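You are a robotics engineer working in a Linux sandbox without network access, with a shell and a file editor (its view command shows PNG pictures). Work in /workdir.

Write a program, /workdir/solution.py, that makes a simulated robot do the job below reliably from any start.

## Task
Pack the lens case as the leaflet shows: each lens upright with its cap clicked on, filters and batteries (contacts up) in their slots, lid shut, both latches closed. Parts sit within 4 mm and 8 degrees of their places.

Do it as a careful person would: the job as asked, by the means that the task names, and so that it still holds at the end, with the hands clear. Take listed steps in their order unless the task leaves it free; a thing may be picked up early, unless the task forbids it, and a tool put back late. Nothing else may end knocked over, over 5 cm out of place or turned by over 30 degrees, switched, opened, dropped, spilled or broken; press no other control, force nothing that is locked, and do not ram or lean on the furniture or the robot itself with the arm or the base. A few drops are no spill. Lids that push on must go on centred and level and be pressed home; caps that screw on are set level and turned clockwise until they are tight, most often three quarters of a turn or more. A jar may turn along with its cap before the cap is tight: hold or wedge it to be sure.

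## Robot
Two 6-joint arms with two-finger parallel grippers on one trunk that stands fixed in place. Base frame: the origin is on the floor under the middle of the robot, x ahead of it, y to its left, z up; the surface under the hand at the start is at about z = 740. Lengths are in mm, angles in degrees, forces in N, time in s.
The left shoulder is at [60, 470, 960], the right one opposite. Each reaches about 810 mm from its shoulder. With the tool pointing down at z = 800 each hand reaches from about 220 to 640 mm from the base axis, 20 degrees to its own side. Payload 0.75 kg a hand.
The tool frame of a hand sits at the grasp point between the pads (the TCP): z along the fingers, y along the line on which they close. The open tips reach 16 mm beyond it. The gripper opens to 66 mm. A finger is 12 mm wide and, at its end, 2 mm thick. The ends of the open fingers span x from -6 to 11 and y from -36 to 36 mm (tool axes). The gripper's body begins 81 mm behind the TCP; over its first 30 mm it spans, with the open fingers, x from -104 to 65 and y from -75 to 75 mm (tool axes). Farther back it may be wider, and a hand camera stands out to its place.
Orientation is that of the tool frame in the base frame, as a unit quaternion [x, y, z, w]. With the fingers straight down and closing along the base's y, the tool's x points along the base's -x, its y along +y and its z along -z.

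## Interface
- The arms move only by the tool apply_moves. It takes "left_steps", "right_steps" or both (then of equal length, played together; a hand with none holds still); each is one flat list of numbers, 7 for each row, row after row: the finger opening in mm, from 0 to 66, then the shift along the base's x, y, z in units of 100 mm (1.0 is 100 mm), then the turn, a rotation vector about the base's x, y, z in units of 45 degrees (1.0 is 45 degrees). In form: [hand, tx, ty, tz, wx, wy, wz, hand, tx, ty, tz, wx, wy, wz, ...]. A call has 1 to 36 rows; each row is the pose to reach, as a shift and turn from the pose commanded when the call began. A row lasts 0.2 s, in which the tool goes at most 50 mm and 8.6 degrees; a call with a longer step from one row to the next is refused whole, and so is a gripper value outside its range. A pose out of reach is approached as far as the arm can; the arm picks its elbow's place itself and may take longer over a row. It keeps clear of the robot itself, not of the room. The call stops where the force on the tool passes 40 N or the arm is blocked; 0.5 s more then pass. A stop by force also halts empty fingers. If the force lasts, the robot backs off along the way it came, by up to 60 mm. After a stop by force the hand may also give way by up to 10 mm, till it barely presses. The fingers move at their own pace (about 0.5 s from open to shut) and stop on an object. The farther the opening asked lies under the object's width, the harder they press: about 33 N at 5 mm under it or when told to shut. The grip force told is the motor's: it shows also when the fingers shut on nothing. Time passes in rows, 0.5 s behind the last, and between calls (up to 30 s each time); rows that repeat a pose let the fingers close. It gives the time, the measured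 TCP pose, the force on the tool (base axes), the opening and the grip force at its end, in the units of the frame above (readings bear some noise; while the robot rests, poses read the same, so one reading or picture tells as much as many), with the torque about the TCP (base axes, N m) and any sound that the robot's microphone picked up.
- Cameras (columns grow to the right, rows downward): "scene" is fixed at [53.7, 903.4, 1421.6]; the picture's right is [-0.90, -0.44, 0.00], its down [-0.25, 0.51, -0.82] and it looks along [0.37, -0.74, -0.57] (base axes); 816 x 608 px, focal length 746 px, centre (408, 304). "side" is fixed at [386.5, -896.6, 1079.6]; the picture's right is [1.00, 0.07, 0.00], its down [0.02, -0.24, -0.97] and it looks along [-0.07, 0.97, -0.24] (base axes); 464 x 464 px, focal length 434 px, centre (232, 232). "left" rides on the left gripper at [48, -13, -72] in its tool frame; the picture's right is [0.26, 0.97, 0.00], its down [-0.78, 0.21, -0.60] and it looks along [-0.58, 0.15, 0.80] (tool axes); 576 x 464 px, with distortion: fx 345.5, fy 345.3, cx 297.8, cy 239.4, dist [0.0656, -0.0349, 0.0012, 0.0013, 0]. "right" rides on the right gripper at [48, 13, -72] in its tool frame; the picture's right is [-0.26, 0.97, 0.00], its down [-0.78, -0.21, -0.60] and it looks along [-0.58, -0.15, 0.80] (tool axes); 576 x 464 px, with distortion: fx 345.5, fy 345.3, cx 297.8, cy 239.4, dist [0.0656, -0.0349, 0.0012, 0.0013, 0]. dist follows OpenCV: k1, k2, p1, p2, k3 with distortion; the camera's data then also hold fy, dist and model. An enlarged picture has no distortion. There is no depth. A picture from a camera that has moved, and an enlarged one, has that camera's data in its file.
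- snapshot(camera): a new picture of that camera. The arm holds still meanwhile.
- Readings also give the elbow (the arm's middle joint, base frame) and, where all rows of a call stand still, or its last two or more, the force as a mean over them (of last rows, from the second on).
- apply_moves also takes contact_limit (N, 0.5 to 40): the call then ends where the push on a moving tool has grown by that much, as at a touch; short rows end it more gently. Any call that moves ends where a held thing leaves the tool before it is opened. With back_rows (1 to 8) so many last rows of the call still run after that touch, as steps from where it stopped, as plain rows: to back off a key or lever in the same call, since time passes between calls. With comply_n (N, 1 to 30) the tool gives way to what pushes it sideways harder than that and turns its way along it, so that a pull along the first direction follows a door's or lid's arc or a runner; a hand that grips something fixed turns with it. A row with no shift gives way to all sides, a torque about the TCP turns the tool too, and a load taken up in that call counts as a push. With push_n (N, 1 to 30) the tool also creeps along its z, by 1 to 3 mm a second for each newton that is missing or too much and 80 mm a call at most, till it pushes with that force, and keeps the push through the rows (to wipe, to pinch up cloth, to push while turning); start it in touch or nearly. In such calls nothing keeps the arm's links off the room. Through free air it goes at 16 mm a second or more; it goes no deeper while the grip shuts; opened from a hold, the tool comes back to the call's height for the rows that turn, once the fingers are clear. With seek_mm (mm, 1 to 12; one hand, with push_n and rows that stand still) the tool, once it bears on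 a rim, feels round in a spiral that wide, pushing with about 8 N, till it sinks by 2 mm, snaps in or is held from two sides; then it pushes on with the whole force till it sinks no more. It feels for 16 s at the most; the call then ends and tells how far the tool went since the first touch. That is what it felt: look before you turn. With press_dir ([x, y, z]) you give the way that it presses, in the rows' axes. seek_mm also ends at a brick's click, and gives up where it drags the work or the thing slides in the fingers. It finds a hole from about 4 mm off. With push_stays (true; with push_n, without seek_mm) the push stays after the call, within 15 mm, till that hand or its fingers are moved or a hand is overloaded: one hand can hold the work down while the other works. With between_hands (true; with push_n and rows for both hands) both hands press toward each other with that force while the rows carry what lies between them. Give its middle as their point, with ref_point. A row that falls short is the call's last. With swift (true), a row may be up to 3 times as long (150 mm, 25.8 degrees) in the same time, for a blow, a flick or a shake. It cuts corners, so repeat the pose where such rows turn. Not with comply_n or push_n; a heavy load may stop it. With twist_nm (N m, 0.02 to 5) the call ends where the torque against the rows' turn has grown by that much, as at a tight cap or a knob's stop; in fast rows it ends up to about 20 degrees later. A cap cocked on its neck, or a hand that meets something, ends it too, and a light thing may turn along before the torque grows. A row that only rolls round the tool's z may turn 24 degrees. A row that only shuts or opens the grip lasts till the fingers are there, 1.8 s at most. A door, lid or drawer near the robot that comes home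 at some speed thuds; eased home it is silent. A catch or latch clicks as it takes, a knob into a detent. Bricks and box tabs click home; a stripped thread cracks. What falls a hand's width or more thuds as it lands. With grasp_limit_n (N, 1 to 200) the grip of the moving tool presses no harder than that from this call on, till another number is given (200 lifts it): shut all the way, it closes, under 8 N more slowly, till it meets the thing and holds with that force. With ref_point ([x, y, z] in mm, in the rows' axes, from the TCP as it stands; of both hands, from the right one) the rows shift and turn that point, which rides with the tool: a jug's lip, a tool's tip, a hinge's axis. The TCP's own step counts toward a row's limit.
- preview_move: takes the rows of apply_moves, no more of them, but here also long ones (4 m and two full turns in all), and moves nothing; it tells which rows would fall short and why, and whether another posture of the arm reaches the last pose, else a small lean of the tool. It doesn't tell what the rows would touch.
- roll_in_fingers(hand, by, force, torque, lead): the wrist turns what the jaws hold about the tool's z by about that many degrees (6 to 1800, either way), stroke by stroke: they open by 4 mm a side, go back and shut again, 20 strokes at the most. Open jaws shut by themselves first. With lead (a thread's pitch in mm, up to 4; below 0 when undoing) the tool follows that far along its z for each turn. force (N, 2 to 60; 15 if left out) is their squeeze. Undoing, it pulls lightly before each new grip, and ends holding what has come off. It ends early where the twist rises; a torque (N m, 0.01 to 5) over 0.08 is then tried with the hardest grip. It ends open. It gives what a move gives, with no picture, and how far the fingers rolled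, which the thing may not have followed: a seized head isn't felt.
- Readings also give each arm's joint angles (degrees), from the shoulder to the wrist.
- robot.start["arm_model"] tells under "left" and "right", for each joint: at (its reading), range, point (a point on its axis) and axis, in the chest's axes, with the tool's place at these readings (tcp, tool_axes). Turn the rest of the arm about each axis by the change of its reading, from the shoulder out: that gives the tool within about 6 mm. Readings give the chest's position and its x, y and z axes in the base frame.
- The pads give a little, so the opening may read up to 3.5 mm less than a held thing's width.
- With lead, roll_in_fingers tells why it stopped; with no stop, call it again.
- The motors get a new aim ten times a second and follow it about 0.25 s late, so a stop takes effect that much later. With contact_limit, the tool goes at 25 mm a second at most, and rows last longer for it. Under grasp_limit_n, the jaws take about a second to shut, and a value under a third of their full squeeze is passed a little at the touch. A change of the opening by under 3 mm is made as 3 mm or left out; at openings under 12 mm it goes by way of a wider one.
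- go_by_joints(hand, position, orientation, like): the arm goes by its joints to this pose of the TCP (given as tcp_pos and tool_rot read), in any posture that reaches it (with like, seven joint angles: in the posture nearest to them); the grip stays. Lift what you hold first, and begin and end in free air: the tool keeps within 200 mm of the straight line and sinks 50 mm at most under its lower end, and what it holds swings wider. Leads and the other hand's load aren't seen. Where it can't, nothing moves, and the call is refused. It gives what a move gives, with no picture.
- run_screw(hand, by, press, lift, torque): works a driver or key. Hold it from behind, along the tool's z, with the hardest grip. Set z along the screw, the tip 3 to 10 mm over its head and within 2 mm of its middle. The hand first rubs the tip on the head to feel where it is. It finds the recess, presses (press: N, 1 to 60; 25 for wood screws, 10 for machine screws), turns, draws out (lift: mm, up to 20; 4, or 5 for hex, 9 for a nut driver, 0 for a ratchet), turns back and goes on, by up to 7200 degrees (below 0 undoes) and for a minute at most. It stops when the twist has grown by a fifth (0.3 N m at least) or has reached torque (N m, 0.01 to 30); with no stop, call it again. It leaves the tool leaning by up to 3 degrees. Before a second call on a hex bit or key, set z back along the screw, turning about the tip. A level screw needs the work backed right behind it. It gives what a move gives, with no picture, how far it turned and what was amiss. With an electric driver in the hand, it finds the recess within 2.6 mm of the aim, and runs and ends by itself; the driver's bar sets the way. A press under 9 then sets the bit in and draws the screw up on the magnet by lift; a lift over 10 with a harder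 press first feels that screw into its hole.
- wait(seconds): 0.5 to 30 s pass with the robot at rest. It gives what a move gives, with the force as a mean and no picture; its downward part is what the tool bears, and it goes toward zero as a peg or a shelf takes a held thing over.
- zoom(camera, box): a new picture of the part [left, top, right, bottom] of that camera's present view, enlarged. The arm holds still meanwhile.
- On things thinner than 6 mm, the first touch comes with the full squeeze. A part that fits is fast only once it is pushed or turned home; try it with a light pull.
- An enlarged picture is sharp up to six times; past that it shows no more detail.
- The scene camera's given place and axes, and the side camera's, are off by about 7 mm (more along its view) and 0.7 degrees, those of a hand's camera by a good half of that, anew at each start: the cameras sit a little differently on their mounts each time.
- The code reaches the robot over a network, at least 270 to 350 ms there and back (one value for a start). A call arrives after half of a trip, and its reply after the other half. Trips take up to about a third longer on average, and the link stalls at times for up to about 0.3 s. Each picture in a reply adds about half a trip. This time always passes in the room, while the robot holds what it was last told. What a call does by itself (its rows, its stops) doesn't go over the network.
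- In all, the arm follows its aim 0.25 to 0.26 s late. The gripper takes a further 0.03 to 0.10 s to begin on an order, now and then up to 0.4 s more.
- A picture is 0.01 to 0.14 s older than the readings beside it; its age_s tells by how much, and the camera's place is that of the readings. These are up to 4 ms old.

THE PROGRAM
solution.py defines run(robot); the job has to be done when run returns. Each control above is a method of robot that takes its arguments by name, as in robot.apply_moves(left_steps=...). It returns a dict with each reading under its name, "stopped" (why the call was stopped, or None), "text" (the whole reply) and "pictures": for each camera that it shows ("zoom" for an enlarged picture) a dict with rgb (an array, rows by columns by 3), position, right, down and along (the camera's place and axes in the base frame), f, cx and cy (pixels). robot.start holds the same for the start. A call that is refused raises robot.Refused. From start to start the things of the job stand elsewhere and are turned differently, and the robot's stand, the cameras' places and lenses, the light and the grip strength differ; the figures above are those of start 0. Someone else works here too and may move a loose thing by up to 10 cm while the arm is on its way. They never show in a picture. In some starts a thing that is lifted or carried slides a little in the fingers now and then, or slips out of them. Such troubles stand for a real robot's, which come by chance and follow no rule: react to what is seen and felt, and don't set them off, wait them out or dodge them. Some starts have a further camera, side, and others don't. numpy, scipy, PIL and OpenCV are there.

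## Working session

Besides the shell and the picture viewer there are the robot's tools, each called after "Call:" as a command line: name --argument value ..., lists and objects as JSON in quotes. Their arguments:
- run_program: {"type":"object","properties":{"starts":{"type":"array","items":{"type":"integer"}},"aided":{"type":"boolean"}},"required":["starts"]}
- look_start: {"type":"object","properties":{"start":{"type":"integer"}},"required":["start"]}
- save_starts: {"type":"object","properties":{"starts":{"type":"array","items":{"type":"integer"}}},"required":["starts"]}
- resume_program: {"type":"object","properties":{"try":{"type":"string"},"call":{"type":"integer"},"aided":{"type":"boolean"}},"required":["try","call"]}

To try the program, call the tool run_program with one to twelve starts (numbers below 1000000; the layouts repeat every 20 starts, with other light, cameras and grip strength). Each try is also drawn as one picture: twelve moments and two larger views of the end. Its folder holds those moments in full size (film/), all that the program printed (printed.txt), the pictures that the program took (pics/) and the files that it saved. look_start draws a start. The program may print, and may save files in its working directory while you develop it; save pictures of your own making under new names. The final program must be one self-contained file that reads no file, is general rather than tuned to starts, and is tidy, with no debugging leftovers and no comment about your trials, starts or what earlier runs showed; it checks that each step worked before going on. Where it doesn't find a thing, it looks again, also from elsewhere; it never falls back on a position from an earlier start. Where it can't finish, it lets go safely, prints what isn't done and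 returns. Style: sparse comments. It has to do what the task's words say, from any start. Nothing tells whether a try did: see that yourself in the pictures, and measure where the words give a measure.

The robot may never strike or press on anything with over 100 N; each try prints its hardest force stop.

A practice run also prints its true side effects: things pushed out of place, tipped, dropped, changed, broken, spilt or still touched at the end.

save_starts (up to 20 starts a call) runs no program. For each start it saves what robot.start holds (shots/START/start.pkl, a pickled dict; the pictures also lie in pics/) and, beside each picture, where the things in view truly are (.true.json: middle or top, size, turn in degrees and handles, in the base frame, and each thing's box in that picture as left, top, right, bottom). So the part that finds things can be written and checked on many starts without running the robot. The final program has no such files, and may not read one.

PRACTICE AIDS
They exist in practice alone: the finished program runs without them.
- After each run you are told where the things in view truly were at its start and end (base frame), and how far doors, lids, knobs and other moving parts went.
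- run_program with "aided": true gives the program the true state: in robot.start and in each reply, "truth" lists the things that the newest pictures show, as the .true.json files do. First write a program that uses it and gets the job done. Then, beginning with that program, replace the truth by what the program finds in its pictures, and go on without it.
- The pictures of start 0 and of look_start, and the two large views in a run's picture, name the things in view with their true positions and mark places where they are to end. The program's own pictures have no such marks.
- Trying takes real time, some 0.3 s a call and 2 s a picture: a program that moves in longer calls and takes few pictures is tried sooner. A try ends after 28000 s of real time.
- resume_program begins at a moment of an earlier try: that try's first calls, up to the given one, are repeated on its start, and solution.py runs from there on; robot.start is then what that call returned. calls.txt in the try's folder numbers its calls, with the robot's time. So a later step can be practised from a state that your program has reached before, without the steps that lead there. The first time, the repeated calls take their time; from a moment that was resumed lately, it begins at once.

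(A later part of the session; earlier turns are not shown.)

```bash
cd /workdir && cat src/gripper.py src/view.py src/edges.py
```

```text
import numpy as np
from shapes import *

OPEN = 66.0
TIP = np.array([3.9, 0.0, 16.0])


def finger_outline(width):
    parts = []
    for s in (-1, 1):
        y = s * (width / 2 - 0.13)
        back, front = np.array([-0.98, y, 16]), np.array([8.84, y, 16])
        outer = front + (0, s * 2.13, 0)
        parts += [segment(back, back + 56 * np.array([-0.36, s * 0.1, -1]), (-1, -s, 0), 2.5, 1.5, colour=-GREY),
                  segment(outer, outer + 31 * np.array([0.2, s * 0.44, -1]), (1, s * 0.3, 0.5), 2, 1.5, colour=-GREY),
                  segment(back, front, (0, -s, 0.3), 1, 1, colour=-GREY)]
    return join(parts)


def finger_section(width, side, z):
    """Corners of a finger's cross-section at tool height z."""
    d = 16 - z
    y = width / 2 - 0.13
    return np.array([[x, side * (y + t), z] for x in (-1 - 0.36 * d, 8.9 + 0.2 * d) for t in (0.1 * d, min(2.2 + 0.44 * d, 30))])


def finger_hulls(width):
    hulls = []
    for s in (-1, 1):
        hulls.append(np.concatenate([finger_section(width, s, z) for z in (16, -45, -66)]))
        shoulder = [(20, -40), (28.5, -53), (29.5, -58), (27, -63), (19, -68), (17, -80), (-20, -68)]
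        hulls.append(np.array([[x, s * (width / 2 + t), z] for x, z in shoulder for t in (5.5, 18, 31)]))
    return hulls


SHUT_FINGER = np.concatenate([np.vstack([c, (c[:2] + c[2:]) / 2]) for c in (
    finger_section(0, 1, z) for z in (16, 11, 5, -2, -10, -20, -31, -43, -55, -67))])


def finger_points(width):
    finger = SHUT_FINGER + (0, width / 2, 0)
    return np.vstack([finger, finger * (1, -1, 1)])


# The rail, the wrist, the bracket on its two levels, and the camera.
BLOCKS = [block(*b) for b in (
    ((-22, -76, -112), (24, 76, -81)), ((-36, -28, -215), (26, 28, -112)), ((-106, -23, -150), (-40, 23, -104)),
    ((-132, -23, -145), (-92, 23, -97)), ((32, -26, -98), (66, 26, -66)))]
BODY = np.concatenate([b.points(18) for b in BLOCKS])


def gripper_solids(T, width, margin):
    fingers = block((-28, -width / 2 - 31, -81), (28, width / 2 + 31, 16))
    return [Solid(T @ b.T, b.half + margin) for b in BLOCKS + [fingers]]


def fit_mount(view, width, given):
    """The camera's pose on the gripper, from the fingers' edges."""
    info = np.diag([1 / 16] * 3 + [1 / 0.09] * 3)
    best = (-1, given)
    for shift in np.random.default_rng(0).normal(size=(24, 3)) * (3, 3, 5):
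        view.T = given @ pose(None, shift)
        for reach, scales in ((16, [16, 12, 8, 6, 4]), (4, [4, 3, 2, 2])):
            (view.T,), _, (score,) = fit([(Matches(view, finger_outline(width), reach), 0, None)], [view.T], [given],
                                         info, scales)
        if score > best[0]:
            best = (score, view.T)
    return best[1]
import cv2
import numpy as np
from kin import *


class View:
    """One picture, freed of its lens's distortion; T is the camera's pose, blind marks pixels of no use."""

    def __init__(self, pic):
        self.h, self.w = pic["rgb"].shape[:2]
        self.f = np.array([pic["f"], pic.get("fy", pic["f"])])
        self.c = np.array([pic["cx"], pic["cy"]]) - 0.5
        K = np.array([[self.f[0], 0, self.c[0]], [0, self.f[1], self.c[1]], [0, 0, 1]])
        source = cv2.initUndistortRectifyMap(K, np.array(pic.get("dist", np.zeros(5))), None, K, (self.w, self.h),
                                             cv2.CV_32FC2)[0]
        rgb = cv2.remap(np.float32(pic["rgb"]), source, None, cv2.INTER_CUBIC, borderMode=cv2.BORDER_REPLICATE)
        self.img = cv2.GaussianBlur(np.maximum(rgb, 0), (0, 0), 0.7)
        self.blind = np.uint8(~self.inside(source, 0))
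        axes = np.array([pic["right"], pic["down"], pic["along"]]).T
        self.read = pose(Rotation.from_matrix(axes).as_matrix(), pic["position"])
        self.T = self.read.copy()

    @property
    def eye(self):
        return self.T[:3, 3]

    def pixels(self, P):
        return np.clip(P[..., :2] / np.maximum(P[..., 2:], 1e-3), -9, 9) * self.f + self.c

    def project(self, pts, T=None):
        T = self.T if T is None else T
        return self.pixels((np.asarray(pts, float) - T[:3, 3]) @ T[:3, :3])

    def on_plane(self, px, z):
        d = np.column_stack([(px - self.c) / self.f, np.ones(len(px))]) @ self.T[:3, :3].T
        return self.eye + d * ((z - self.eye[2]) / np.minimum(d[:, 2:], -1e-3))

    def inside(self, px, margin=2):
        return (px[..., 0] > margin) & (px[..., 0] < self.w - 1 - margin) & \
               (px[..., 1] > margin) & (px[..., 1] < self.h - 1 - margin)

    def sees(self, pts, solids=()):
        px = self.project(pts)
        seen = self.inside(px, 3) & (sample(self.blind, px, True) == 0)
        for solid in solids:
            seen[seen] = ~solid.hides(self.eye, pts[seen])
        return seen

    def cover(self, clouds, grow=0):
        """Pixels that are blind or lie behind the convex hulls of clouds of points."""
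        mask = np.zeros((self.h, self.w), np.uint8)
        for pts in clouds:
            Q = (pts - self.eye) @ self.T[:3, :3]
            Q = Q[Q[:, 2] > 4]
            if len(Q) > 2:
                cv2.fillConvexPoly(mask, cv2.convexHull(np.round(self.pixels(Q)).astype(np.int32)), 1)
        return self.blind | cv2.dilate(mask, np.ones((2 * grow + 1,) * 2, np.uint8))


def sample(img, px, nearest=False):
    flat = np.float32(px).reshape(-1, 2)
    n = len(flat)
    padded = np.zeros((n // 512 * 512 + 512, 2), np.float32)
    padded[:n] = flat
    out = cv2.remap(img, padded.reshape(-1, 512, 2), None, cv2.INTER_NEAREST if nearest else cv2.INTER_LINEAR,
                    borderMode=cv2.BORDER_REPLICATE)
    return out.reshape((-1,) + img.shape[2:])[:n].reshape(px.shape[:-1] + img.shape[2:])
import cv2
import numpy as np
from view import *

GREY = np.ones(3) / 3 ** 0.5


class Outline:
    """Points on edges: place, tangent, outward direction, colour step (inside minus outside; zero for any)."""

    def __init__(self, P, D, out, colour=(0, 0, 0), ridge=False, weight=1.0):
        self.P = np.asarray(P, float).reshape(-1, 3)
        n = len(self.P)
        self.D, self.out, self.colour = (np.broadcast_to(unit(a), (n, 3)) for a in (D, out, colour))
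        self.ridge = np.broadcast_to(ridge, n)
        self.weight = np.broadcast_to(np.asarray(weight, float), n)

    def parts(self):
        return self.P, self.D, self.out, self.colour, self.ridge, self.weight

    def __getitem__(self, keep):
        return Outline(*(a[keep] for a in self.parts()))

    def moved(self, T):
        R = T[:3, :3].T
        return Outline(carry(T, self.P), self.D @ R, self.out @ R, self.colour, self.ridge, self.weight)


def join(outlines):
    return Outline(*(np.concatenate(a) for a in zip(*(o.parts() for o in outlines))))


def segment(a, b, out, step, trim=0.0, **kw):
    a, b = np.asarray(a, float), np.asarray(b, float)
    length = np.linalg.norm(b - a)
    n = max(2, int(round((length - 2 * trim) / step)))
    s = (trim + (np.arange(n) + 0.5) / n * (length - 2 * trim)) / length
    return Outline(a + s[:, None] * (b - a), b - a, out, **kw)


def rectangle(centre, u, v, step, trim=0.8, **kw):
    c, u, v = (np.asarray(a, float) for a in (centre, u, v))
    return join([segment(c + a - b, c + a + b, a, step, trim, **kw) for a, b in ((u, v), (-u, v), (v, u), (-v, u))])


def circle(centre, r, n=48, **kw):
    a = (np.arange(n) + 0.5) * 2 * np.pi / n
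    out = np.stack([np.cos(a), np.sin(a), 0 * a], 1)
    return Outline(np.asarray(centre) + r * out, np.cross(UP, out), out, **kw)


class Matches:
    """Edges of a picture found across the outline of a body at pose B, up to three for each point."""
    FLOOR = 0.035

    def __init__(self, view, outline, reach, B=np.eye(4), hidden=None):
        hidden = view.blind if hidden is None else hidden
        px = view.project(carry(B, outline.P))
        keep = view.inside(px, 3) & (sample(hidden, px, True) == 0)
        o = outline[keep].moved(B)
        self.view, self.P, self.px, self.weight = view, outline.P[keep], px[keep], o.weight
        along = unit(view.project(o.P + 0.2 * o.D) - self.px)
        n = np.stack([-along[:, 1], along[:, 0]], 1)
        self.n = n * np.where(np.sum(n * (view.project(o.P + 0.2 * o.out) - self.px), 1) < 0, -1, 1)[:, None]
        reach = int(np.ceil(reach))
        steps = np.arange(-reach - 3, reach + 4)
        line = self.px[:, None] + steps[:, None] * self.n[:, None]
        profile = sum(sample(view.img, line + k * along[:, None]) for k in (-1.5, 0, 1.5)) / 3
        slope = (profile[:, 1:-3] - profile[:, 3:-1]) / 2
        bend = (2 * profile[:, 2:-2] - profile[:, :-4] - profile[:, 4:]) / 3
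        change = np.where(o.ridge[:, None, None], bend, slope)
        signed = np.einsum("nkc,nc->nk", change, o.colour)
        response = np.where(o.colour.any(1)[:, None], signed, np.linalg.norm(change, axis=2))
        a, b, c = response[:, :-2], response[:, 1:-1], response[:, 2:]
        strength = b / (profile[:, 3:-3].mean(2) + 25)
        good = (b > a) & (b >= c) & (strength > self.FLOOR) & view.inside(line[:, 3:-3], 1)
        strength = np.where(good & (sample(hidden, line[:, 3:-3], True) == 0), strength, 0)
        strength[strength < 0.25 * strength.max(1, initial=0)[:, None]] = 0
        offset = steps[3:-3] + np.clip(0.5 * (a - c) / np.minimum(a - 2 * b + c, -1e-6), -0.5, 0.5)
        best = np.argsort(-strength, 1)[:, :3]
        strength = np.take_along_axis(strength, best, 1)
        self.offset = np.where(strength > 0, np.take_along_axis(offset, best, 1), 1e3)
        self.clarity = np.minimum(1, strength / (3 * self.FLOOR))

    def residuals(self, P, T):
        """Pixels to the nearest found edge, its clarity, and how the pixels change as the points move."""
        Q = (P - T[:3, 3]) @ T[:3, :3]
        gaps = self.offset - np.sum((self.view.pixels(Q) - self.px) * self.n, 1)[:, None]
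        pick = np.argmin(np.abs(gaps), 1)
        rows = np.arange(len(pick))
        g = self.n * self.view.f / np.maximum(Q[:, 2:], 1)
        g = np.column_stack([g, -np.sum(g * Q[:, :2], 1) / np.maximum(Q[:, 2], 1)])
        return gaps[rows, pick], self.clarity[rows, pick] * self.weight, g @ T[:3, :3].T


def tukey(r, scale):
    return np.maximum(0, 1 - (r / scale) ** 2) ** 2


def nudged(T, x):
    """Shift by x[:3] mm and turn about the frame's own origin by x[3:] degrees, in world axes."""
    return pose(rot(np.radians(x[3:])) @ T[:3, :3], T[:3, 3] + x[:3])


def difference(T, T0):
    return np.concatenate([T[:3, 3] - T0[:3, 3], np.degrees(rotvec(T[:3, :3] @ T0[:3, :3].T))])


def fit(links, poses, priors, prior_info, scales):
    """Poses that lay outlines on their edges, with the edges' information matrix and a score for each link.

    A link is (matches, index of its camera's pose, index of its body's pose); None stands for a fixed one.
    """
    poses = list(poses)
    for step, scale in enumerate(list(scales) + [2.0]):
        info, pull, scores = np.zeros_like(prior_info), np.zeros(len(prior_info)), []
        for m, camera, body in links:
            P = m.P if body is None else carry(poses[body], m.P)
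            r, w, g = m.residuals(P, m.view.T if camera is None else poses[camera])
            J = np.zeros((len(r), len(pull)))
            for k, sign in ((camera, -1), (body, 1)):
                if k is not None:
                    J[:, 6 * k:6 * k + 6] = sign * np.column_stack([g, np.radians(np.cross(P - poses[k][:3, 3], g))])
            w = w * tukey(r, scale) / max(1.0, scale / 2) ** 2
            info, pull = info + (J.T * w) @ J, pull + (J.T * w) @ r
            scores.append(float(w.sum()))
        if step == len(scales):
            return poses, info, scores
        off = np.concatenate([difference(T, prior) for T, prior in zip(poses, priors)])
        x = np.linalg.solve(info + prior_info, pull - prior_info @ off)
        poses = [nudged(T, dx) for T, dx in zip(poses, x.reshape(-1, 6))]
```

```bash
cd /workdir && cat src/kin.py src/shapes.py src/kit.py src/calib.py
```

```text
import numpy as np
from scipy.spatial.transform import Rotation

UP = np.array([0.0, 0.0, 1.0])


def unit(v):
    v = np.asarray(v, float)
    return v / (np.linalg.norm(v, axis=-1, keepdims=True) + 1e-12)


def rot(v):
    """Rotation matrix of a rotation vector in radians."""
    x, y, z = v
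    a = (x * x + y * y + z * z) ** 0.5
    K = np.array([[0, -z, y], [z, 0, -x], [-y, x, 0]], float)
    if a < 1e-9:
        return np.eye(3) + K
    return np.eye(3) + np.sin(a) / a * K + (1 - np.cos(a)) / (a * a) * K @ K


def rotvec(R):
    return Rotation.from_matrix(R).as_rotvec()


def rx(deg):
    return rot((np.radians(deg), 0, 0))


def ry(deg):
    return rot((0, np.radians(deg), 0))


def rz(deg):
    return rot((0, 0, np.radians(deg)))


def pose(R=None, p=(0, 0, 0)):
    T = np.eye(4)
    if R is not None:
        T[:3, :3] = R
    T[:3, 3] = p
    return T


def inv(T):
    return pose(T[:3, :3].T, -T[:3, :3].T @ T[:3, 3])


def carry(T, pts):
    return np.asarray(pts) @ T[:3, :3].T + T[:3, 3]


def shifted(T, d):
    return pose(T[:3, :3], T[:3, 3] + d)


def angle_between(A, B):
    return float(np.degrees(np.arccos(np.clip((np.trace(A[:3, :3].T @ B[:3, :3]) - 1) / 2, -1, 1))))


def tool_rot(heading, tilt, spin=0.0):
    """Fingers lean by tilt towards heading; with spin 0 the camera is on that far side."""
    return rz(heading) @ ry(-tilt) @ np.diag([1.0, -1.0, -1.0]) @ rz(spin)


class Chain:
    """Kinematics of one arm; angles are six joint readings in degrees."""
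    ORDER = [0, 1, 3, 4, 5, 6]

    def __init__(self, model, chest):
        P = np.array(model["point"])[self.ORDER]
        A = unit(np.array(model["axis"])[self.ORDER])
        at = np.array(model["at"])[self.ORDER]
        self.range = np.array(model["range"])[self.ORDER]
        self.shoulder = P[1] + chest
        tcp, tool_z = np.array(model["tcp"]), np.array(model["tool_axes"])[2]
        upper, fore = P[2] - P[1], P[4] - P[2]
        self.upper, self.fore = np.linalg.norm(upper), np.linalg.norm(fore)
        self.hand = np.linalg.norm(tcp - P[4])
        self.crank = np.degrees(np.arccos(upper[2] / self.upper)) * np.sign(np.cross(UP, upper) @ A[1]) - at[1]
        self.sign = np.array([np.sign(A[0, 2]), 1, 1, np.sign(A[3] @ fore), 1, np.sign(A[5] @ tool_z)])

    def frames(self, q):
        a = np.asarray(q) * self.sign
        R0 = rz(a[0])
        elbow = self.shoulder + R0 @ ry(a[1] + self.crank)[:, 2] * self.upper
        R2 = R0 @ ry(a[1] + a[2])
        wrist = elbow + R2[:, 2] * self.fore
        R3 = R2 @ rz(a[3])
        R5 = R3 @ ry(a[4]) @ rz(a[5])
        axes = np.array([UP, R0[:, 1], R0[:, 1], R2[:, 2], R3[:, 1], R5[:, 2]]) * self.sign[:, None]
        points = np.array([self.shoulder, self.shoulder, elbow, wrist, wrist, wrist])
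        return pose(R5, wrist + R5[:, 2] * self.hand), axes, points

    def fk(self, q):
        return self.frames(q)[0]

    def ik(self, T, near=None):
        """Elbow-up solution with the wrist bent downwards, or None where out of reach."""
        w = T[:3, 3] - T[:3, 2] * self.hand - self.shoulder
        d = np.linalg.norm(w)
        if not 60 < d < self.upper + self.fore - 0.5:
            return None
        yaw = np.degrees(np.arctan2(w[1], w[0]))
        line = np.degrees(np.arccos(w[2] / d))
        up = line - np.degrees(np.arccos((self.upper ** 2 + d * d - self.fore ** 2) / (2 * self.upper * d)))
        fo = line + np.degrees(np.arccos((self.fore ** 2 + d * d - self.upper ** 2) / (2 * self.fore * d)))
        M = (rz(yaw) @ ry(fo)).T @ T[:3, :3]
        a = np.array([yaw, up - self.crank, fo - up + self.crank, np.degrees(np.arctan2(M[1, 2], M[0, 2])),
                      np.degrees(np.arccos(np.clip(M[2, 2], -1, 1))), np.degrees(np.arctan2(M[2, 1], -M[2, 0]))])
        q = a * self.sign
        if near is not None:
            q[[3, 5]] += 360 * np.round((near[[3, 5]] - q[[3, 5]]) / 360)
        return q

    def slack(self, q):
        """Degrees left to the nearest joint limit."""
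        return float(np.min(np.minimum(q - self.range[:, 0], self.range[:, 1] - q)))
import numpy as np
from edges import *

X, Y = np.eye(3)[:2]


class Solid:
    """A box or a cylinder round its z, by the pose of its middle and its half sizes."""

    def __init__(self, T, half, round_=False):
        self.T, self.half, self.round = T, np.asarray(half, float), round_

    def moved(self, T):
        return Solid(T @ self.T, self.half, self.round)

    def distance(self, pts):
        p = np.abs((pts - self.T[:3, 3]) @ self.T[:3, :3])
        if self.round:
            d = np.stack([np.hypot(p[..., 0], p[..., 1]) - self.half[0], p[..., 2] - self.half[2]], -1)
        else:
            d = p - self.half
        return np.linalg.norm(np.maximum(d, 0), axis=-1) + np.minimum(d.max(-1), 0)

    def hides(self, eye, pts):
        a, d = (eye - self.T[:3, 3]) @ self.T[:3, :3], (pts - eye) @ self.T[:3, :3] + 1e-9
        low, high = (-self.half - a) / d, (self.half - a) / d
        if self.round:
            dd = np.sum(d[:, :2] ** 2, 1)
            middle = -(d[:, :2] @ a[:2]) / dd
            chord = np.sqrt(np.maximum(middle ** 2 - (a[:2] @ a[:2] - self.half[0] ** 2) / dd, 0))
            low[:, :2], high[:, :2] = (middle - chord)[:, None], (middle + chord)[:, None]
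        enter, leave = np.minimum(low, high).max(1), np.maximum(low, high).min(1)
        return (enter < leave) & (leave > 0) & (enter < 0.995)

    def points(self, step=25.0):
        """Points all over the solid's surface."""
        axes = [np.linspace(-h, h, int(np.ceil(2 * h / step)) + 1) for h in self.half]
        if self.round:
            ends = [circle((0, 0, z), r, 12).P for z in axes[2][[0, -1]] for r in np.arange(step / 2, self.half[0], step)]
            P = np.concatenate([circle((0, 0, z), self.half[0], 20).P for z in axes[2]] + ends)
        else:
            P = np.stack(np.meshgrid(*axes), -1).reshape(-1, 3)
            P = P[np.any(np.abs(P) > self.half - 1e-6, 1)]
        return carry(self.T, P)


def block(low, high):
    low, high = np.asarray(low, float), np.asarray(high, float)
    return Solid(pose(None, (low + high) / 2), (high - low) / 2)


class Contour:
    """Edges of a body, each between two faces a and b. Rims show as its silhouette, creases where both faces show."""

    def __init__(self):
        self.pieces = []

    def add(self, outline, a, b=None, rim=False, crease=0.0, bulge=0.0):
        n = len(outline.P)
        faces = [np.broadcast_to(v, (n, 3)) for v in (a, a if b is None else b)]
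        self.pieces.append((outline, *faces, np.full(n, rim), np.full(n, crease), np.full(n, bulge)))
        outlines, *rest = zip(*self.pieces)
        self.all = join(outlines)
        self.a, self.b, self.rim, self.crease, self.bulge = map(np.concatenate, rest)
        return self

    def mark(self, outline, face):
        return self.add(outline, face, crease=1.0)

    def box(self, half, step, bulge=0.0, trim=2.0, crease=0.0, **kw):
        for u, v, w in (np.eye(3), np.eye(3)[[1, 2, 0]], np.eye(3)[[2, 0, 1]]):
            for a, b in ((u, v), (u, -v), (-u, v), (-u, -v)):
                middle = (a + b) * (half - bulge)
                self.add(segment(middle - w * half, middle + w * half, a + b, step, trim, **kw), a, b, True, crease, bulge)
        return self

    def drum(self, r, low, high, n, step):
        for z, end in ((low, -UP), (high, UP)):
            ring = circle((0, 0, z), r, n)
            self.add(ring, end, ring.out, True)
        for z in np.arange(low + step / 2, high - step / 4, step):
            ring = circle((0, 0, z), r, n)
            self.add(Outline(ring.P, UP, ring.out), ring.out @ rz(180 / n), ring.out @ rz(-180 / n), True)
        return self

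    def seen_from(self, eye):
        o = self.all
        ray = unit(eye - o.P)
        a, b = np.sum(self.a * ray, 1), np.sum(self.b * ray, 1)
        rim = self.rim & (a * b < 0)
        across = unit(np.cross(o.D, ray))
        across *= np.sign(np.sum(across * (self.a + self.b), 1))[:, None]
        out = np.where(rim[:, None], across, o.out)
        weight = np.where(rim, 1.0, self.crease * (np.minimum(a, b) > 0.22)) * o.weight
        return Outline(o.P + self.bulge[:, None] * out, o.D, out, o.colour, o.ridge, weight)[weight > 0]
import cv2
import numpy as np
from collections import namedtuple
from scipy.linalg import block_diag
from gripper import *

# The world frame is the mat's: its origin lies under the middle of the case as first seen, x points to the hinge.
TABLE, RACK, FLOOR, FOAM, RIM, LID = -11.0, 14.0, 8.0, 40.0, 45.0, 45.0
CASE = np.array([90.0, 145.0])
MAT = np.array([[-123.3, -397.9], [163.3, 397.9]])
HINGE = np.array([92.0, 0.0, RIM])
LID_OPEN, LATCH_OPEN = 100.0, 75.0
LATCHES = {"left": 85.0, "right": -85.0}
LENS_HOLES = {"green": (103.0, 23.0), "blue": (41.0, 25.5), "yellow": (-27.0, 28.0), "red": (-101.0, 30.5)}
FILTER_SLOTS = {"amber": 112.0, "blue": 70.0, "grey": 28.0}
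BATTERY_SLOTS = (-40.0, -100.0)
RACK_SLOTS = (-215.0, -265.0, -315.0)
LENS_ROW, TAG_ROW, SLOT_ROW, RACK_ROW = 28.0, 71.0, -50.0, -75.0
TINT = {"green": (-0.3, 1, -0.3), "blue": (-0.3, 0.2, 1), "yellow": (1, 0.6, -0.3), "red": (1, -0.2, -0.2), "amber": (1, 0.3, -0.4),
        "grey": (1, 1, 1)}
MAT_SOLID = block((*MAT[0], TABLE), (*MAT[1], 0))
RACK_SOLID = block((-107, -337, 0), (-43, -193, RACK))
FOAM_SOLID = block((*-CASE, 0), (*CASE, FOAM))
LID_SOLID = block((-182, -145, 0), (-2, 145, LID))
LATCH_SOLID = block((-2, -15, 0), (2, 15, 45))


def lid_pose(angle):
    return pose(ry(angle), HINGE)


def latch_pose(side, angle):
    return pose(ry(-angle), (-98, LATCHES[side], 23))


def kit_outlines():
    holes, marks, mat = [], [], []
    for colour, (y, r) in LENS_HOLES.items():
        holes.append(circle((LENS_ROW, y, FOAM), r, 44, colour=-GREY))
        marks.append(rectangle((TAG_ROW, y, FOAM + 0.1), 5.05 * X, 12.05 * Y, 2.5, colour=TINT[colour]))
    for colour, y in FILTER_SLOTS.items():
        holes.append(rectangle((SLOT_ROW, y, FOAM), 25.9 * X, 4.5 * Y, 4, colour=-GREY))
        marks.append(rectangle((SLOT_ROW, y - 14, FOAM + 0.1), 13.05 * X, 5.05 * Y, 2.5, colour=TINT[colour]))
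    for y in BATTERY_SLOTS:
        holes.append(rectangle((SLOT_ROW, y, FOAM), 20 * X, 11.5 * Y, 4, colour=-GREY))
    rim = rectangle((0, 0, 44.4), 86.3 * X, 141.3 * Y, 5, 14, colour=np.negative(TINT["yellow"]), weight=0.4)
    for x in np.linspace(-108.1, 148.1, 14):
        mat.append(segment((x, -377.9, 0), (x, 377.9, 0), X, 9, colour=GREY, ridge=True, weight=0.6))
    for y in np.linspace(-377.9, 377.9, 39):
        mat.append(segment((-108.1, y, 0), (148.1, y, 0), Y, 9, colour=GREY, ridge=True, weight=0.6))
    middle, half = MAT.mean(0), (MAT[1] - MAT[0]) / 2
    mat.append(rectangle((*middle, 0), half[0] * X, half[1] * Y, 6, 3, colour=(-1, 0.6, 1), weight=0.5))
    return join(holes), join(marks + [rim]), join(mat)


HOLES, MARKS, MAT_LINES = kit_outlines()


def case_outline(eye):
    """The edges in the open case that can show from a place in its frame."""
    ray = eye - HOLES.P
    return join([HOLES[np.sum(ray * HOLES.out, 1) < -0.08 * ray[:, 2]], MARKS])


# info is on the camera's pose, score the weight of all matched edges, share the matched part of the case's.
Fix = namedtuple("Fix", "camera case info score share")


def track(view, cov, case, case_spread, solids, case_open):
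    """The poses of the camera and the case, from their edges near view.T."""
    priors = [view.T, case]
    prior_info = block_diag(np.linalg.inv(cov), np.diag((case_spread * np.array([1, 1, 0.01, 0.01, 0.01, 0.3])) ** -2))
    draws = np.random.default_rng(0).multivariate_normal(np.zeros(6), cov, 60)
    probe = view.on_plane(view.c + np.array([[0, 0], [-150, -120], [150, -120]]), 0)
    spread = np.sqrt(np.mean([(view.project(probe, nudged(view.T, d)) - view.project(probe)) ** 2 for d in draws[:20]]))
    reach = min(12, 4 + 2.5 * spread + 3 * case_spread)
    clouds = [s.points(60) for s in solids]
    hidden = [view.cover(clouds + [block((*-CASE, 0), (*CASE, RIM)).moved(case).points(60)], 4), view.cover(clouds, 3)]
    outlines = [MAT_LINES[view.inside(view.project(MAT_LINES.P), -5 * spread)]]
    if case_open:
        outlines.append(case_outline(carry(inv(case), view.eye)))
    count = int(np.clip((spread / 2) ** 2, 1, 60))
    starts = [[nudged(priors[0], draw * (k > 0)), case] for k, draw in enumerate(draws[:count])]
    for poses in starts[:4] if case_open and spread + case_spread > 3.5 else []:
        for far in (40, 16):
            view.T = poses[0]
            links = [(Matches(view, MARKS, far, poses[1], hidden[1]), 0, 1)]
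            poses = fit(links, poses, priors, prior_info, np.geomspace(far, far / 4, 5))[0]
        starts.append(poses)
    best = None
    for poses in starts:
        for every, far, scales in ((2, reach, np.geomspace(reach, 3, 6)), (1, 4, [3, 2, 1.5, 1.5])):
            view.T = poses[0]
            links = [(Matches(view, o[::every], far, B, mask), 0, body)
                     for o, B, mask, body in zip(outlines, (np.eye(4), poses[1]), hidden, (None, 1))]
            poses, info, scores = fit(links, poses, priors, prior_info, scales)
        off = np.concatenate([difference(*pair) for pair in zip(poses, priors)])
        merit = sum(scores) - off @ prior_info @ off / 2
        if best is None or merit > best[0]:
            share = (scores[1] + 15) / (links[1][0].weight.sum() + 15) if case_open else 1.0
            best = (merit, poses, info, sum(scores), share)
    _, poses, info, score, share = best
    camera_info = info[:6, :6] - info[:6, 6:] @ np.linalg.solve((info + prior_info)[6:, 6:], info[6:, :6])
    return Fix(*poses, camera_info, score, share)


def find_case(view, height):
    """The case's pose in the frame of view.T from its row of four colour tags, or None; height is the mat's."""
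    hue, sat, value = cv2.split(cv2.cvtColor(cv2.GaussianBlur(view.img, (0, 0), 0.7) / 255, cv2.COLOR_RGB2HSV))
    masks = {"green": (hue > 80) & (hue < 165) & (sat > 0.27), "blue": (hue > 200) & (hue < 250) & (sat > 0.27),
             "yellow": (hue > 26) & (hue < 60) & (sat > 0.55), "red": ((hue < 13) | (hue > 340)) & (sat > 0.55)}
    spots = {}
    for colour, mask in masks.items():
        _, _, stats, middles = cv2.connectedComponentsWithStats(np.uint8(mask & (value > 0.1)))
        P = view.on_plane(middles, height + FOAM)
        area = stats[:, 4] * (np.linalg.norm(P - view.eye, axis=1) / view.f[0]) ** 2
        spots[colour] = P[(area > 100) & (area < 600)] @ np.array([1, 1j, 0])
    tags = {colour: TAG_ROW + 1j * y for colour, (y, _) in LENS_HOLES.items()}
    best = (2.0, None)
    for a, b in (("green", "red"), ("green", "yellow"), ("blue", "red")):
        for pa in spots[a]:
            for pb in spots[b]:
                k = (pb - pa) / (tags[b] - tags[a])
                origin = pa - k * tags[a]
                misses = [np.abs(spots[c] - origin - k * tags[c]).min(initial=99) for c in tags]
                score = sum(max(0, 1 - miss / 8) for miss in misses)
                if 0.8 < abs(k) < 1.25 and score > best[0]:
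                    best = (score, (k, origin))
    if best[1] is None:
        return None
    k, origin = best[1]
    on_foam = view.eye + (np.array([origin.real, origin.imag, height + FOAM]) - view.eye) / abs(k)
    return pose(rz(np.degrees(np.angle(k))), on_foam - FOAM * UP)
import numpy as np
from kit import *


class Calibration:
    """What the pictures tell of one arm's true pose: its stand, its joints' offsets and its camera's mount."""
    SPREAD = np.array([12, 12, 8, 0.3, 0.3, 3.0] + [1.0, 1.2, 1.2, 2.0, 2.0, 2.0] + [1.2] * 3 + [0.25] * 3)
    WOBBLE = np.diag([0.5, 0.5, 0.5, 0.14, 0.14, 0.1]) ** 2

    def __init__(self, chain, mount):
        self.chain, self.mount = chain, mount
        self.restart(np.eye(4))

    def restart(self, stand):
        self.stand, self.x, self.cov = stand, np.zeros(18), np.diag(self.SPREAD ** 2)
        self.seen, self.fix = [], None

    def base(self):
        return nudged(self.stand, self.x[:6])

    def seat(self):
        return self.mount @ pose(rot(np.radians(self.x[15:])), self.x[12:15])

    def camera(self, q):
        """The camera's pose at readings q, and its derivatives by the unknowns."""
        B = self.base()
        T, axes, points = self.chain.frames(q + self.x[6:12])
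        C = B @ T @ self.seat()
        turns = np.concatenate([np.eye(3), axes @ B[:3, :3].T, C[:3, :3].T])
        about = np.concatenate([[B[:3, 3]] * 3, carry(B, points), [C[:3, 3]] * 3])
        J = np.zeros((6, 18))
        J[:3, :3], J[:3, 12:15] = np.eye(3), C[:3, :3]
        J[:, np.r_[3:12, 15:18]] = np.column_stack([np.radians(np.cross(turns, C[:3, 3] - about)), turns]).T
        return C, J

    def expect(self, q):
        C, J = self.camera(q)
        return C, J @ self.cov @ J.T + 2 * self.WOBBLE

    def learn(self, q, C, info):
        self.seen = self.seen[-70:] + [(q, C, info - info @ np.linalg.solve(info + np.linalg.inv(self.WOBBLE), info))]
        for _ in range(2):
            H, b = np.diag(self.SPREAD ** -2), -self.x / self.SPREAD ** 2
            for q_seen, C_seen, W in self.seen:
                model, J = self.camera(q_seen)
                r = difference(C_seen, model)
                W = W / (1 + r @ W @ r / 30)
                H, b = H + J.T @ W @ J, b + J.T @ W @ r
            self.cov = np.linalg.inv(H)
            self.x = self.x + self.cov @ b
        self.fix = None
        tool = self.tool(q)
        self.fix = (tool, difference(C @ inv(self.mount), tool))

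    def local(self, T):
        """What the last picture showed beyond the model; it fades with the distance from there."""
        if self.fix is None:
            return np.zeros(6)
        at, fix = self.fix
        return fix * np.exp(-np.sum((T[:3, 3] - at[:3, 3]) ** 2) / 120 ** 2 - angle_between(T, at) ** 2 / 30 ** 2)

    def tool(self, q):
        T = self.base() @ self.chain.fk(q + self.x[6:12]) @ self.seat() @ inv(self.mount)
        return nudged(T, self.local(T))

    def joints(self, T, near=None):
        T = nudged(T, -self.local(T))
        q = self.chain.ik(inv(self.base()) @ T @ self.mount @ inv(self.seat()), near)
        return None if q is None else q - self.x[6:12]
```

```bash
cd /workdir && cat src/parts.py src/search.py
```

```text
import numpy as np
from calib import *

# Colours as (log red/green, log blue/green, log brightness) against the mat's: middle and spread.
COLOURS = {"black": [((0.2, -0.1, -0.95), (0.06, 0.07, 0.38)), ((0.04, -0.02, -1.5), (0.13, 0.12, 0.42)),
                     ((0.43, -0.27, -1.75), (0.15, 0.12, 0.28))],
           "green": [((-0.25, -0.4, -0.3), (0.13, 0.11, 0.4)), ((-0.5, -0.6, -0.65), (0.13, 0.12, 0.45))],
           "blue": [((-0.06, 0.28, -0.3), (0.1, 0.09, 0.5)), ((-0.25, 0.38, -0.7), (0.13, 0.11, 0.45))],
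           "yellow": [((0.43, -0.95, -0.15), (0.07, 0.35, 0.45))], "red": [((0.95, -0.16, -0.35), (0.22, 0.08, 0.5))],
           "amber": [((0.7, -0.85, -0.35), (0.1, 0.27, 0.5))],
           "grey": [((0.19, -0.13, -0.2), (0.05, 0.06, 0.42)), ((0.33, -0.3, -0.65), (0.05, 0.06, 0.25))],
           "gold": [((0.34, -0.5, -0.25), (0.06, 0.18, 0.4))],
           "mat": [((0, 0, -0.1), (0.045, 0.045, 0.35))], "foam": [((0.18, -0.08, -0.33), (0.05, 0.05, 0.12))]}
COLOUR_INDEX = {name: k for k, name in enumerate(COLOURS)}


def log_colour(rgb):
    c = np.log(rgb + 2.5)
    return np.stack([c[..., 0] - c[..., 1], c[..., 2] - c[..., 1], np.log(rgb.mean(-1) + 2.5)], -1)


def mat_colour(view, case, solids):
    """How the mat's colour comes out in a picture, judged by what it shows of the mat and the foam; or None."""
    mat = np.stack(np.meshgrid(np.arange(-98, 150, 19.7), np.arange(-368, 370, 19.9), [0.0]), -1).reshape(-1, 3)
    foam = carry(case, [(x, y, FOAM + 0.5) for x in (-81, -13, 81) for y in range(-130, 131, 10)])
    colours = np.vstack([log_colour(sample(view.img, view.project(P[view.sees(P, solids)]))) - offset
                         for P, offset in ((mat, 0), (foam, np.array(COLOURS["foam"][0][0])))])
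    if len(colours) < 16:
        return None
    return np.median(colours[colours[:, 2] >= np.percentile(colours[:, 2], 45)], 0)


def colour_maps(view, white, case):
    """For each colour and pixel, at half size and with a border: +1 where it has that colour, -1 where not, 0 unseen."""
    x = log_colour(cv2.resize(view.img, None, fx=0.5, fy=0.5, interpolation=cv2.INTER_AREA)) - np.float32(white)
    near = np.array([np.max([np.exp(-0.5 * np.sum(((x - np.float32(m)) / np.float32(s)) ** 2, -1)) for m, s in blobs], 0)
                     for blobs in COLOURS.values()])
    foam = near[-1] * view.cover([FOAM_SOLID.moved(case).points(100)])[::2, ::2]
    rivals = near[-2] + foam * (np.arange(len(near)) == COLOUR_INDEX["black"])[:, None, None] + 0.1
    maps = (2.2 * near / (near + rivals) - 1)[:-2] * (1 - view.blind[::2, ::2])
    return np.pad(np.float32(maps), ((0, 0), (1, 1), (1, 1)))


class Kind:
    """The shape and the looks of a part; its z points up when it is packed, its x is its thinnest way."""

    def __init__(self, family, colour, half, body, paint, contour):
        self.family, self.colour, self.half, self.contour = family, colour, np.array(half, float), contour
        self.round = family in ("lens", "cap")
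        self.solid = Solid(np.eye(4), half, self.round)
        self.mass = 8 * np.prod(half) * 1.4e-6
        self.hull = self.solid.points(6)
        P, normals, area = self.skin()
        colours = np.array([COLOUR_INDEX[paint(p, n) or body] for p, n in zip(P, normals)])
        self.body = COLOUR_INDEX[body]
        halo = Contour().drum(half[0], -half[2], half[2], 14, 25) if self.round else Contour().box(self.half, 17)
        self.probes = np.float32(np.vstack([P, halo.all.P + 4.5 * unit(halo.a + halo.b)]))
        self.probe_colours = np.r_[colours, np.full(len(halo.a), self.body)]
        self.facing = np.float32(normals * (area * np.where(colours == self.body, 1, 2.5))[:, None])
        self.halo = np.float32([halo.a, halo.b])

    def skin(self):
        """Points spread over the surface, with their normals and areas."""
        r, h, P, normals, area = self.half[0], self.half[2], [], [], []
        if self.round:
            rows = int(np.ceil(h / 5))
            for z in np.linspace(h - min(9, h / 2), 4 - h, rows) if rows > 2 else [1.5]:
                ring = circle((0, 0, z), r, 14)
                P, normals, area = P + [ring.P], normals + [ring.out], area + [np.full(14, 0.9 * r * h / rows)]
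            for end in (UP, -UP):
                for share, n, part in ((0.2, 3, 0.12), (0.48, 9, 0.26), (0.8, 14, 0.62)):
                    P, normals = P + [circle(end * h, share * r, n).P], normals + [np.tile(end, (n, 1))]
                    area.append(np.full(n, np.pi * r * r * part / n))
        else:
            counts = np.ceil(self.half / 5)
            ticks = [((np.arange(n) + 0.5) * 2 / n - 1) * size for n, size in zip(counts, self.half)]
            for k, normal in enumerate(np.vstack([np.eye(3), -np.eye(3)])):
                face = [[normal[j] * self.half[j]] if j == k % 3 else ticks[j] for j in range(3)]
                P.append(np.stack(np.meshgrid(*face), -1).reshape(-1, 3))
                normals.append(np.tile(normal, (len(P[-1]), 1)))
                area.append(np.full(len(P[-1]), np.prod(np.delete(2 * self.half / counts, k % 3))))
        return np.vstack(P), np.vstack(normals), np.concatenate(area)

    def evidence(self, view, R, p):
        """How well a picture's colours bear out poses with turns R and places p (-1 to 1), and the share in sight."""
        to_eye = np.float32(unit(np.einsum("hij,hi->hj", R, view.eye - p)))
        skin = np.maximum(to_eye @ self.facing.T, 0)
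        halo = np.float32((to_eye @ self.halo[0].T) * (to_eye @ self.halo[1].T) < 0)
        weights = np.hstack([0.65 * skin / skin.sum(1, keepdims=True), -0.35 * halo / (halo.sum(1, keepdims=True) + 0.1)])
        C = view.T[:3, :3]
        Q = np.float32(C.T @ R) @ self.probes.T + np.float32((p - view.eye) @ C)[:, :, None]
        depth = np.maximum(Q[:, 2], 1)
        u, v = (np.clip(Q[:, k] / depth * np.float32(view.f[k] / 2) + np.float32(view.c[k] / 2 + 1.25), 0,
                        view.maps.shape[2 - k] - 1).astype(np.int32) for k in (0, 1))
        found = view.maps[self.probe_colours, v, u]
        return np.sum(weights * found, 1), np.sum(np.abs(weights) * (found != 0), 1)


def lens_kind(colour, r, length):
    h = length / 2
    contour = Contour().drum(r - 0.3, 1.9 - h, h - 0.5, 48, 4)
    for z, side in ((h - 4.5, UP), (h - 16, -UP)):
        ring = circle((0, 0, z), r, 40)
        contour.mark(Outline(ring.P, ring.D, side, colour=TINT[colour]), ring.out)
    ring = circle((0, 0, 8.9 - h), r - 0.3, 30)
    contour.mark(Outline(ring.P, ring.D, UP, colour=GREY, ridge=True, weight=0.5), ring.out)
    contour.mark(circle((0, 0, h - 1.2), r - 3.0, 30, colour=-GREY, weight=0.5), UP)
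    contour.mark(circle((0, 0, h - 3.8), r - 7.1, 40), UP)
    return Kind("lens", colour, (r, r, h), "black", lambda p, n: colour if h - 14 < p[2] < h - 4 else None, contour)


def cap_kind(colour, r):
    contour = Contour().drum(r, -2.2, 4.1, 48, 9).mark(circle((0, 0, 5.5), 0.62 * r, 48, colour=TINT[colour]), UP)
    return Kind("cap", colour, (r, r, 5.5), "black",
                lambda p, n: colour if n[2] > 0.5 and np.hypot(*p[:2]) < 0.6 * r else None, contour)


def filter_kind(colour):
    half = np.array([3.5, 25, 25])
    return Kind("filter", colour, half, colour, lambda p, n: None, Contour().box(half, 2.5, 1.2, 1, crease=0.6))


def battery_kind():
    half = np.array([10.5, 19, 28])
    contour = Contour().box(half, 2.5, 3.0)
    for y in (-9, -3, 3, 9):
        contour.mark(rectangle((0, y, 28), 4.3 * X, 1.3 * Y, 2.5, 0.4, colour=TINT["yellow"]), UP)
    for face in (X, -X):
        contour.mark(rectangle(10.5 * face + 5.4 * UP, 15 * Y, 14 * UP, 3, colour=GREY), face)

    def paint(p, n):
        if n[2] > 0.5 and abs(p[0]) < 4 and abs(p[1]) < 10:
            return "gold"
        return "grey" if abs(n[0]) > 0.5 and abs(p[1]) < 15 and -9 < p[2] < 19 else None
    return Kind("battery", "", half, "black", paint, contour)


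LENS_SIZES = {"green": (22.0, 50.0), "blue": (24.5, 56.0), "yellow": (27.0, 62.0), "red": (29.5, 68.0)}
KINDS = [lens_kind(colour, *size) for colour, size in LENS_SIZES.items()] \
    + [cap_kind(colour, size[0]) for colour, size in LENS_SIZES.items()] \
    + [filter_kind(colour) for colour in FILTER_SLOTS] + [battery_kind()] * 2


def refit(kind, views, T, cov, solids, reach=8.0, start=None):
    """A part's pose near T from its edges in the views; also the share of them that is matched, and that in sight."""
    info, B = np.linalg.inv(cov), T if start is None else start
    for far, scales in ((reach, np.geomspace(reach, 3, 5)), (4, [3, 2, 1.5, 1.5])):
        links, sight = [], 0.0
        for view in views:
            whole = kind.contour.seen_from(carry(inv(B), view.eye))
            outline = whole[view.sees(carry(B, whole.P), solids)]
            links.append((Matches(view, outline, far, B), None, 0))
            sight += outline.weight.sum() / whole.weight.sum()
        (B,), _, scores = fit(links, [B], [T], info, scales)
    return B, sum(scores) / (sum(m.weight.sum() for m, _, _ in links) + 3), sight
import numpy as np
from parts import *

AREA = np.array([[-185.0, -410.0], [270.0, 640.0]])
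FLAT = np.diag([3, 3, 0.3, 0.3, 0.3, 6.0]) ** 2
PLACED = np.diag([2, 2, 3, 3, 3, 3.0]) ** 2
LOOSE = np.diag([3, 3, 1.5, 6, 6, 6.0]) ** 2


def ground(pts, case):
    """Height of the surface under each point."""
    z = np.full(pts.shape[:-1], TABLE)
    for solid in (MAT_SOLID, RACK_SOLID):
        z[np.all(np.abs(pts - solid.T[:3, 3])[..., :2] < solid.half[:2], -1)] = solid.T[2, 3] + solid.half[2]
    local = carry(inv(case), pts)[..., :2]
    over = np.all(np.abs(local) < CASE, -1)
    x, y = local[over].T
    hollow = [np.hypot(x - LENS_ROW, y - at) < r for at, r in LENS_HOLES.values()] \
        + [(abs(x - SLOT_ROW) < 26) & (abs(y - at) < 4.5) for at in FILTER_SLOTS.values()] \
        + [(abs(x - SLOT_ROW) < 20) & (abs(y - at) < 11.5) for at in BATTERY_SLOTS]
    z[over] = np.where(np.any(hollow, 0), FLOOR, FOAM)
    return z


def lowered(kind, R, p, case):
    """The places p, moved up or down till parts with turns R touch the ground."""
    pts = kind.hull @ np.swapaxes(R, -1, -2) + p[..., None, :]
    return p + np.max(ground(pts, case) - pts[..., 2], -1)[..., None] * UP


def rests(kind):
    """The turns in which a part can lie on level ground."""
    ways = {"lens": [(0, 0, 1), (180, 0, 1), (90, 0, 20)], "cap": [(0, 0, 1), (180, 0, 1)],
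            "filter": [(0, 0, 10), (90, 0, 5)], "battery": [(0, 0, 10), (180, 0, 10), (90, 0, 20), (90, 90, 20)]}
    return [np.array([rz(18 * k) @ ry(tilt) @ rz(roll) for k in range(n)]) for tilt, roll, n in ways[kind.family]]


def levelled(kind, T):
    """The nearest turn with a face, or a round part's side, straight down."""
    R = T[:3, :3]
    axes = [R[:, 2], unit(UP - R[2, 2] * R[:, 2])] if kind.round else R.T
    up = max((s * a for a in axes for s in (-1, 1)), key=lambda a: a[2])
    return rot(unit(np.cross(up, UP)) * np.arccos(min(1, up[2]))) @ R


def support(kind, views, R, p, solids):
    """How well the colours in all views bear out each pose."""
    total, weight = np.zeros(len(p)), np.full(len(p), 0.15)
    for view in views:
        for seen in np.array_split(np.flatnonzero(view.sees(p + 10 * UP, solids)), len(p) // 2000 + 1):
            found, share = kind.evidence(view, R[seen], p[seen])
            total[seen] += found
            weight[seen] += share
    return total / weight


def grid_over(area, case, step=5.0):
    grid = np.stack(np.meshgrid(*[np.arange(a, b, step) for a, b in area.T], [0.0]), -1).reshape(-1, 3)
    in_case = np.all(np.abs(carry(inv(case), grid)[:, :2]) < CASE, 1)
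    return grid + np.where(in_case, FOAM, ground(grid, case))[:, None] * UP


def guesses(kind, views, grid, solids, count):
    """The likeliest poses on a grid of points of the ground."""
    found = []
    for turns in rests(kind):
        p = grid + np.abs(turns[0][2]) @ kind.half * UP
        votes = sum(view.sees(p, solids) * sample(view.maps[np.unique(kind.probe_colours)].max(0), view.project(p) / 2 + 0.75)
                    for view in views)
        p = p[votes > 0.1]
        for solid in solids:
            p = p[solid.distance(p) > min(kind.half) - 3]
        if len(p):
            scores = np.array([support(kind, views, np.broadcast_to(R, (len(p), 3, 3)), p, solids) for R in turns])
            score, turn = scores.max(0) - 0.1 * (turns[0][2, 2] < -0.5), scores.argmax(0)
            for rank in range(count):
                k = np.argmax(score)
                found.append((score[k], rank, pose(turns[turn[k]], p[k])))
                score[np.linalg.norm(p - p[k], axis=1) < 22] = -1
    found.sort(key=lambda f: -f[0])
    return [T for k, (score, rank, T) in enumerate(found) if score > 0.1 and (k < count or rank < 3)]


def polish(kind, views, T, case, solids):
    """A pose near T, level or not, that suits the colours better."""
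    rng = np.random.default_rng(0)
    for spread in (1.0, 0.8, 0.6, 0.4, 0.25):
        R = Rotation.from_rotvec(rng.normal(size=(120, 3)) * 0.25 * spread).as_matrix() @ T[:3, :3]
        p = lowered(kind, R, T[:3, 3] + rng.normal(size=(120, 3)) * 4 * spread, case)
        best = np.argsort(-support(kind, views, R, p, solids))[:10]
        T = pose(Rotation.from_matrix(R[best]).mean().as_matrix(), p[best].mean(0))
    return T


class Sighting:
    """A pose fitted to a part's edges, and how sure the pictures make it."""
    SURE = 0.72

    def __init__(self, kind, views, T, cov, solids, reach=8.0):
        self.T, self.edges, self.sight = refit(kind, views, T, cov, solids, reach)
        self.kind, self.solid = kind, kind.solid.moved(self.T)
        self.colours = support(kind, views, self.T[None, :3, :3], self.T[None, :3, 3], solids)[0]
        self.score = (self.edges + 0.5 * self.colours) * min(1, 0.5 + self.sight)

    def clashes(self, solid):
        return solid.distance(carry(self.T, self.kind.hull)).min() < -5 or solid.distance(self.T[:3, 3]) < 0


def resting(kind, views, T, case, solids):
    """The best sighting near T of a part that lies on the ground; one that leans needs something to lean on."""
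    loose = Sighting(kind, views, T, LOOSE, solids)
    hull = carry(loose.T, kind.hull)
    heights = ground(hull, case)
    propped = any(abs(s.distance(hull).min()) < 3 for s in solids)
    gap = np.min(hull[:, 2] - heights)
    loose.score -= 0.07 + 0.3 * (np.ptp(heights) == 0 and not propped) + 0.04 * np.clip(abs(gap) - 2.5, 0, 4 if propped else 20)
    options = [loose]
    for near in (T, loose.T):
        R = levelled(kind, near)
        p = lowered(kind, R, near[:3, 3], case)
        if abs(p[2] - near[2, 3]) < 6:
            options.append(Sighting(kind, views, pose(R, p), FLAT, solids))
    for option in options:
        option.score -= 0.2 * (option.T[2, 2] < -0.5 and kind.family != "filter")
    return max(options, key=lambda s: s.score)


def sightings(kind, views, grid, case, solids):
    rough, found = [], []
    for T in guesses(kind, views, grid, solids, 14):
        near = [view for view in views if view.sees(T[None, :3, 3] + 10 * UP, solids)[0]]
        rough.append((Sighting(kind, near, T, FLAT, solids).score, T, near))
    for _, T, near in sorted(rough, key=lambda r: -r[0])[:4]:
        found.append(resting(kind, near, T, case, solids))
        if found[-1].edges < 0.75:
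            found.append(resting(kind, near, polish(kind, near, T, case, solids), case, solids))
    return found


def identify(kinds, views, grid, case, solids, hints=()):
    """Sightings of as many of the kinds as can be found; the surest come first and rule out their places."""
    left, found, solids = list(kinds), [], list(solids)
    while left:
        pool = [s for kind in dict.fromkeys(left) for s in sightings(kind, views, grid, case, solids)] + list(hints)
        pool = [s for s in pool if s.kind in left and not any(s.clashes(f.solid) for f in found)]
        bar = max(Sighting.SURE, max([s.score for s in pool], default=0) - 0.35)
        before = len(found)
        for s in sorted(pool, key=lambda s: -s.score):
            if s.score >= bar and s.kind in left and not any(s.clashes(f.solid) for f in found):
                found.append(s)
                solids.append(s.solid)
                left.remove(s.kind)
        if len(found) == before:
            break
    return found
```

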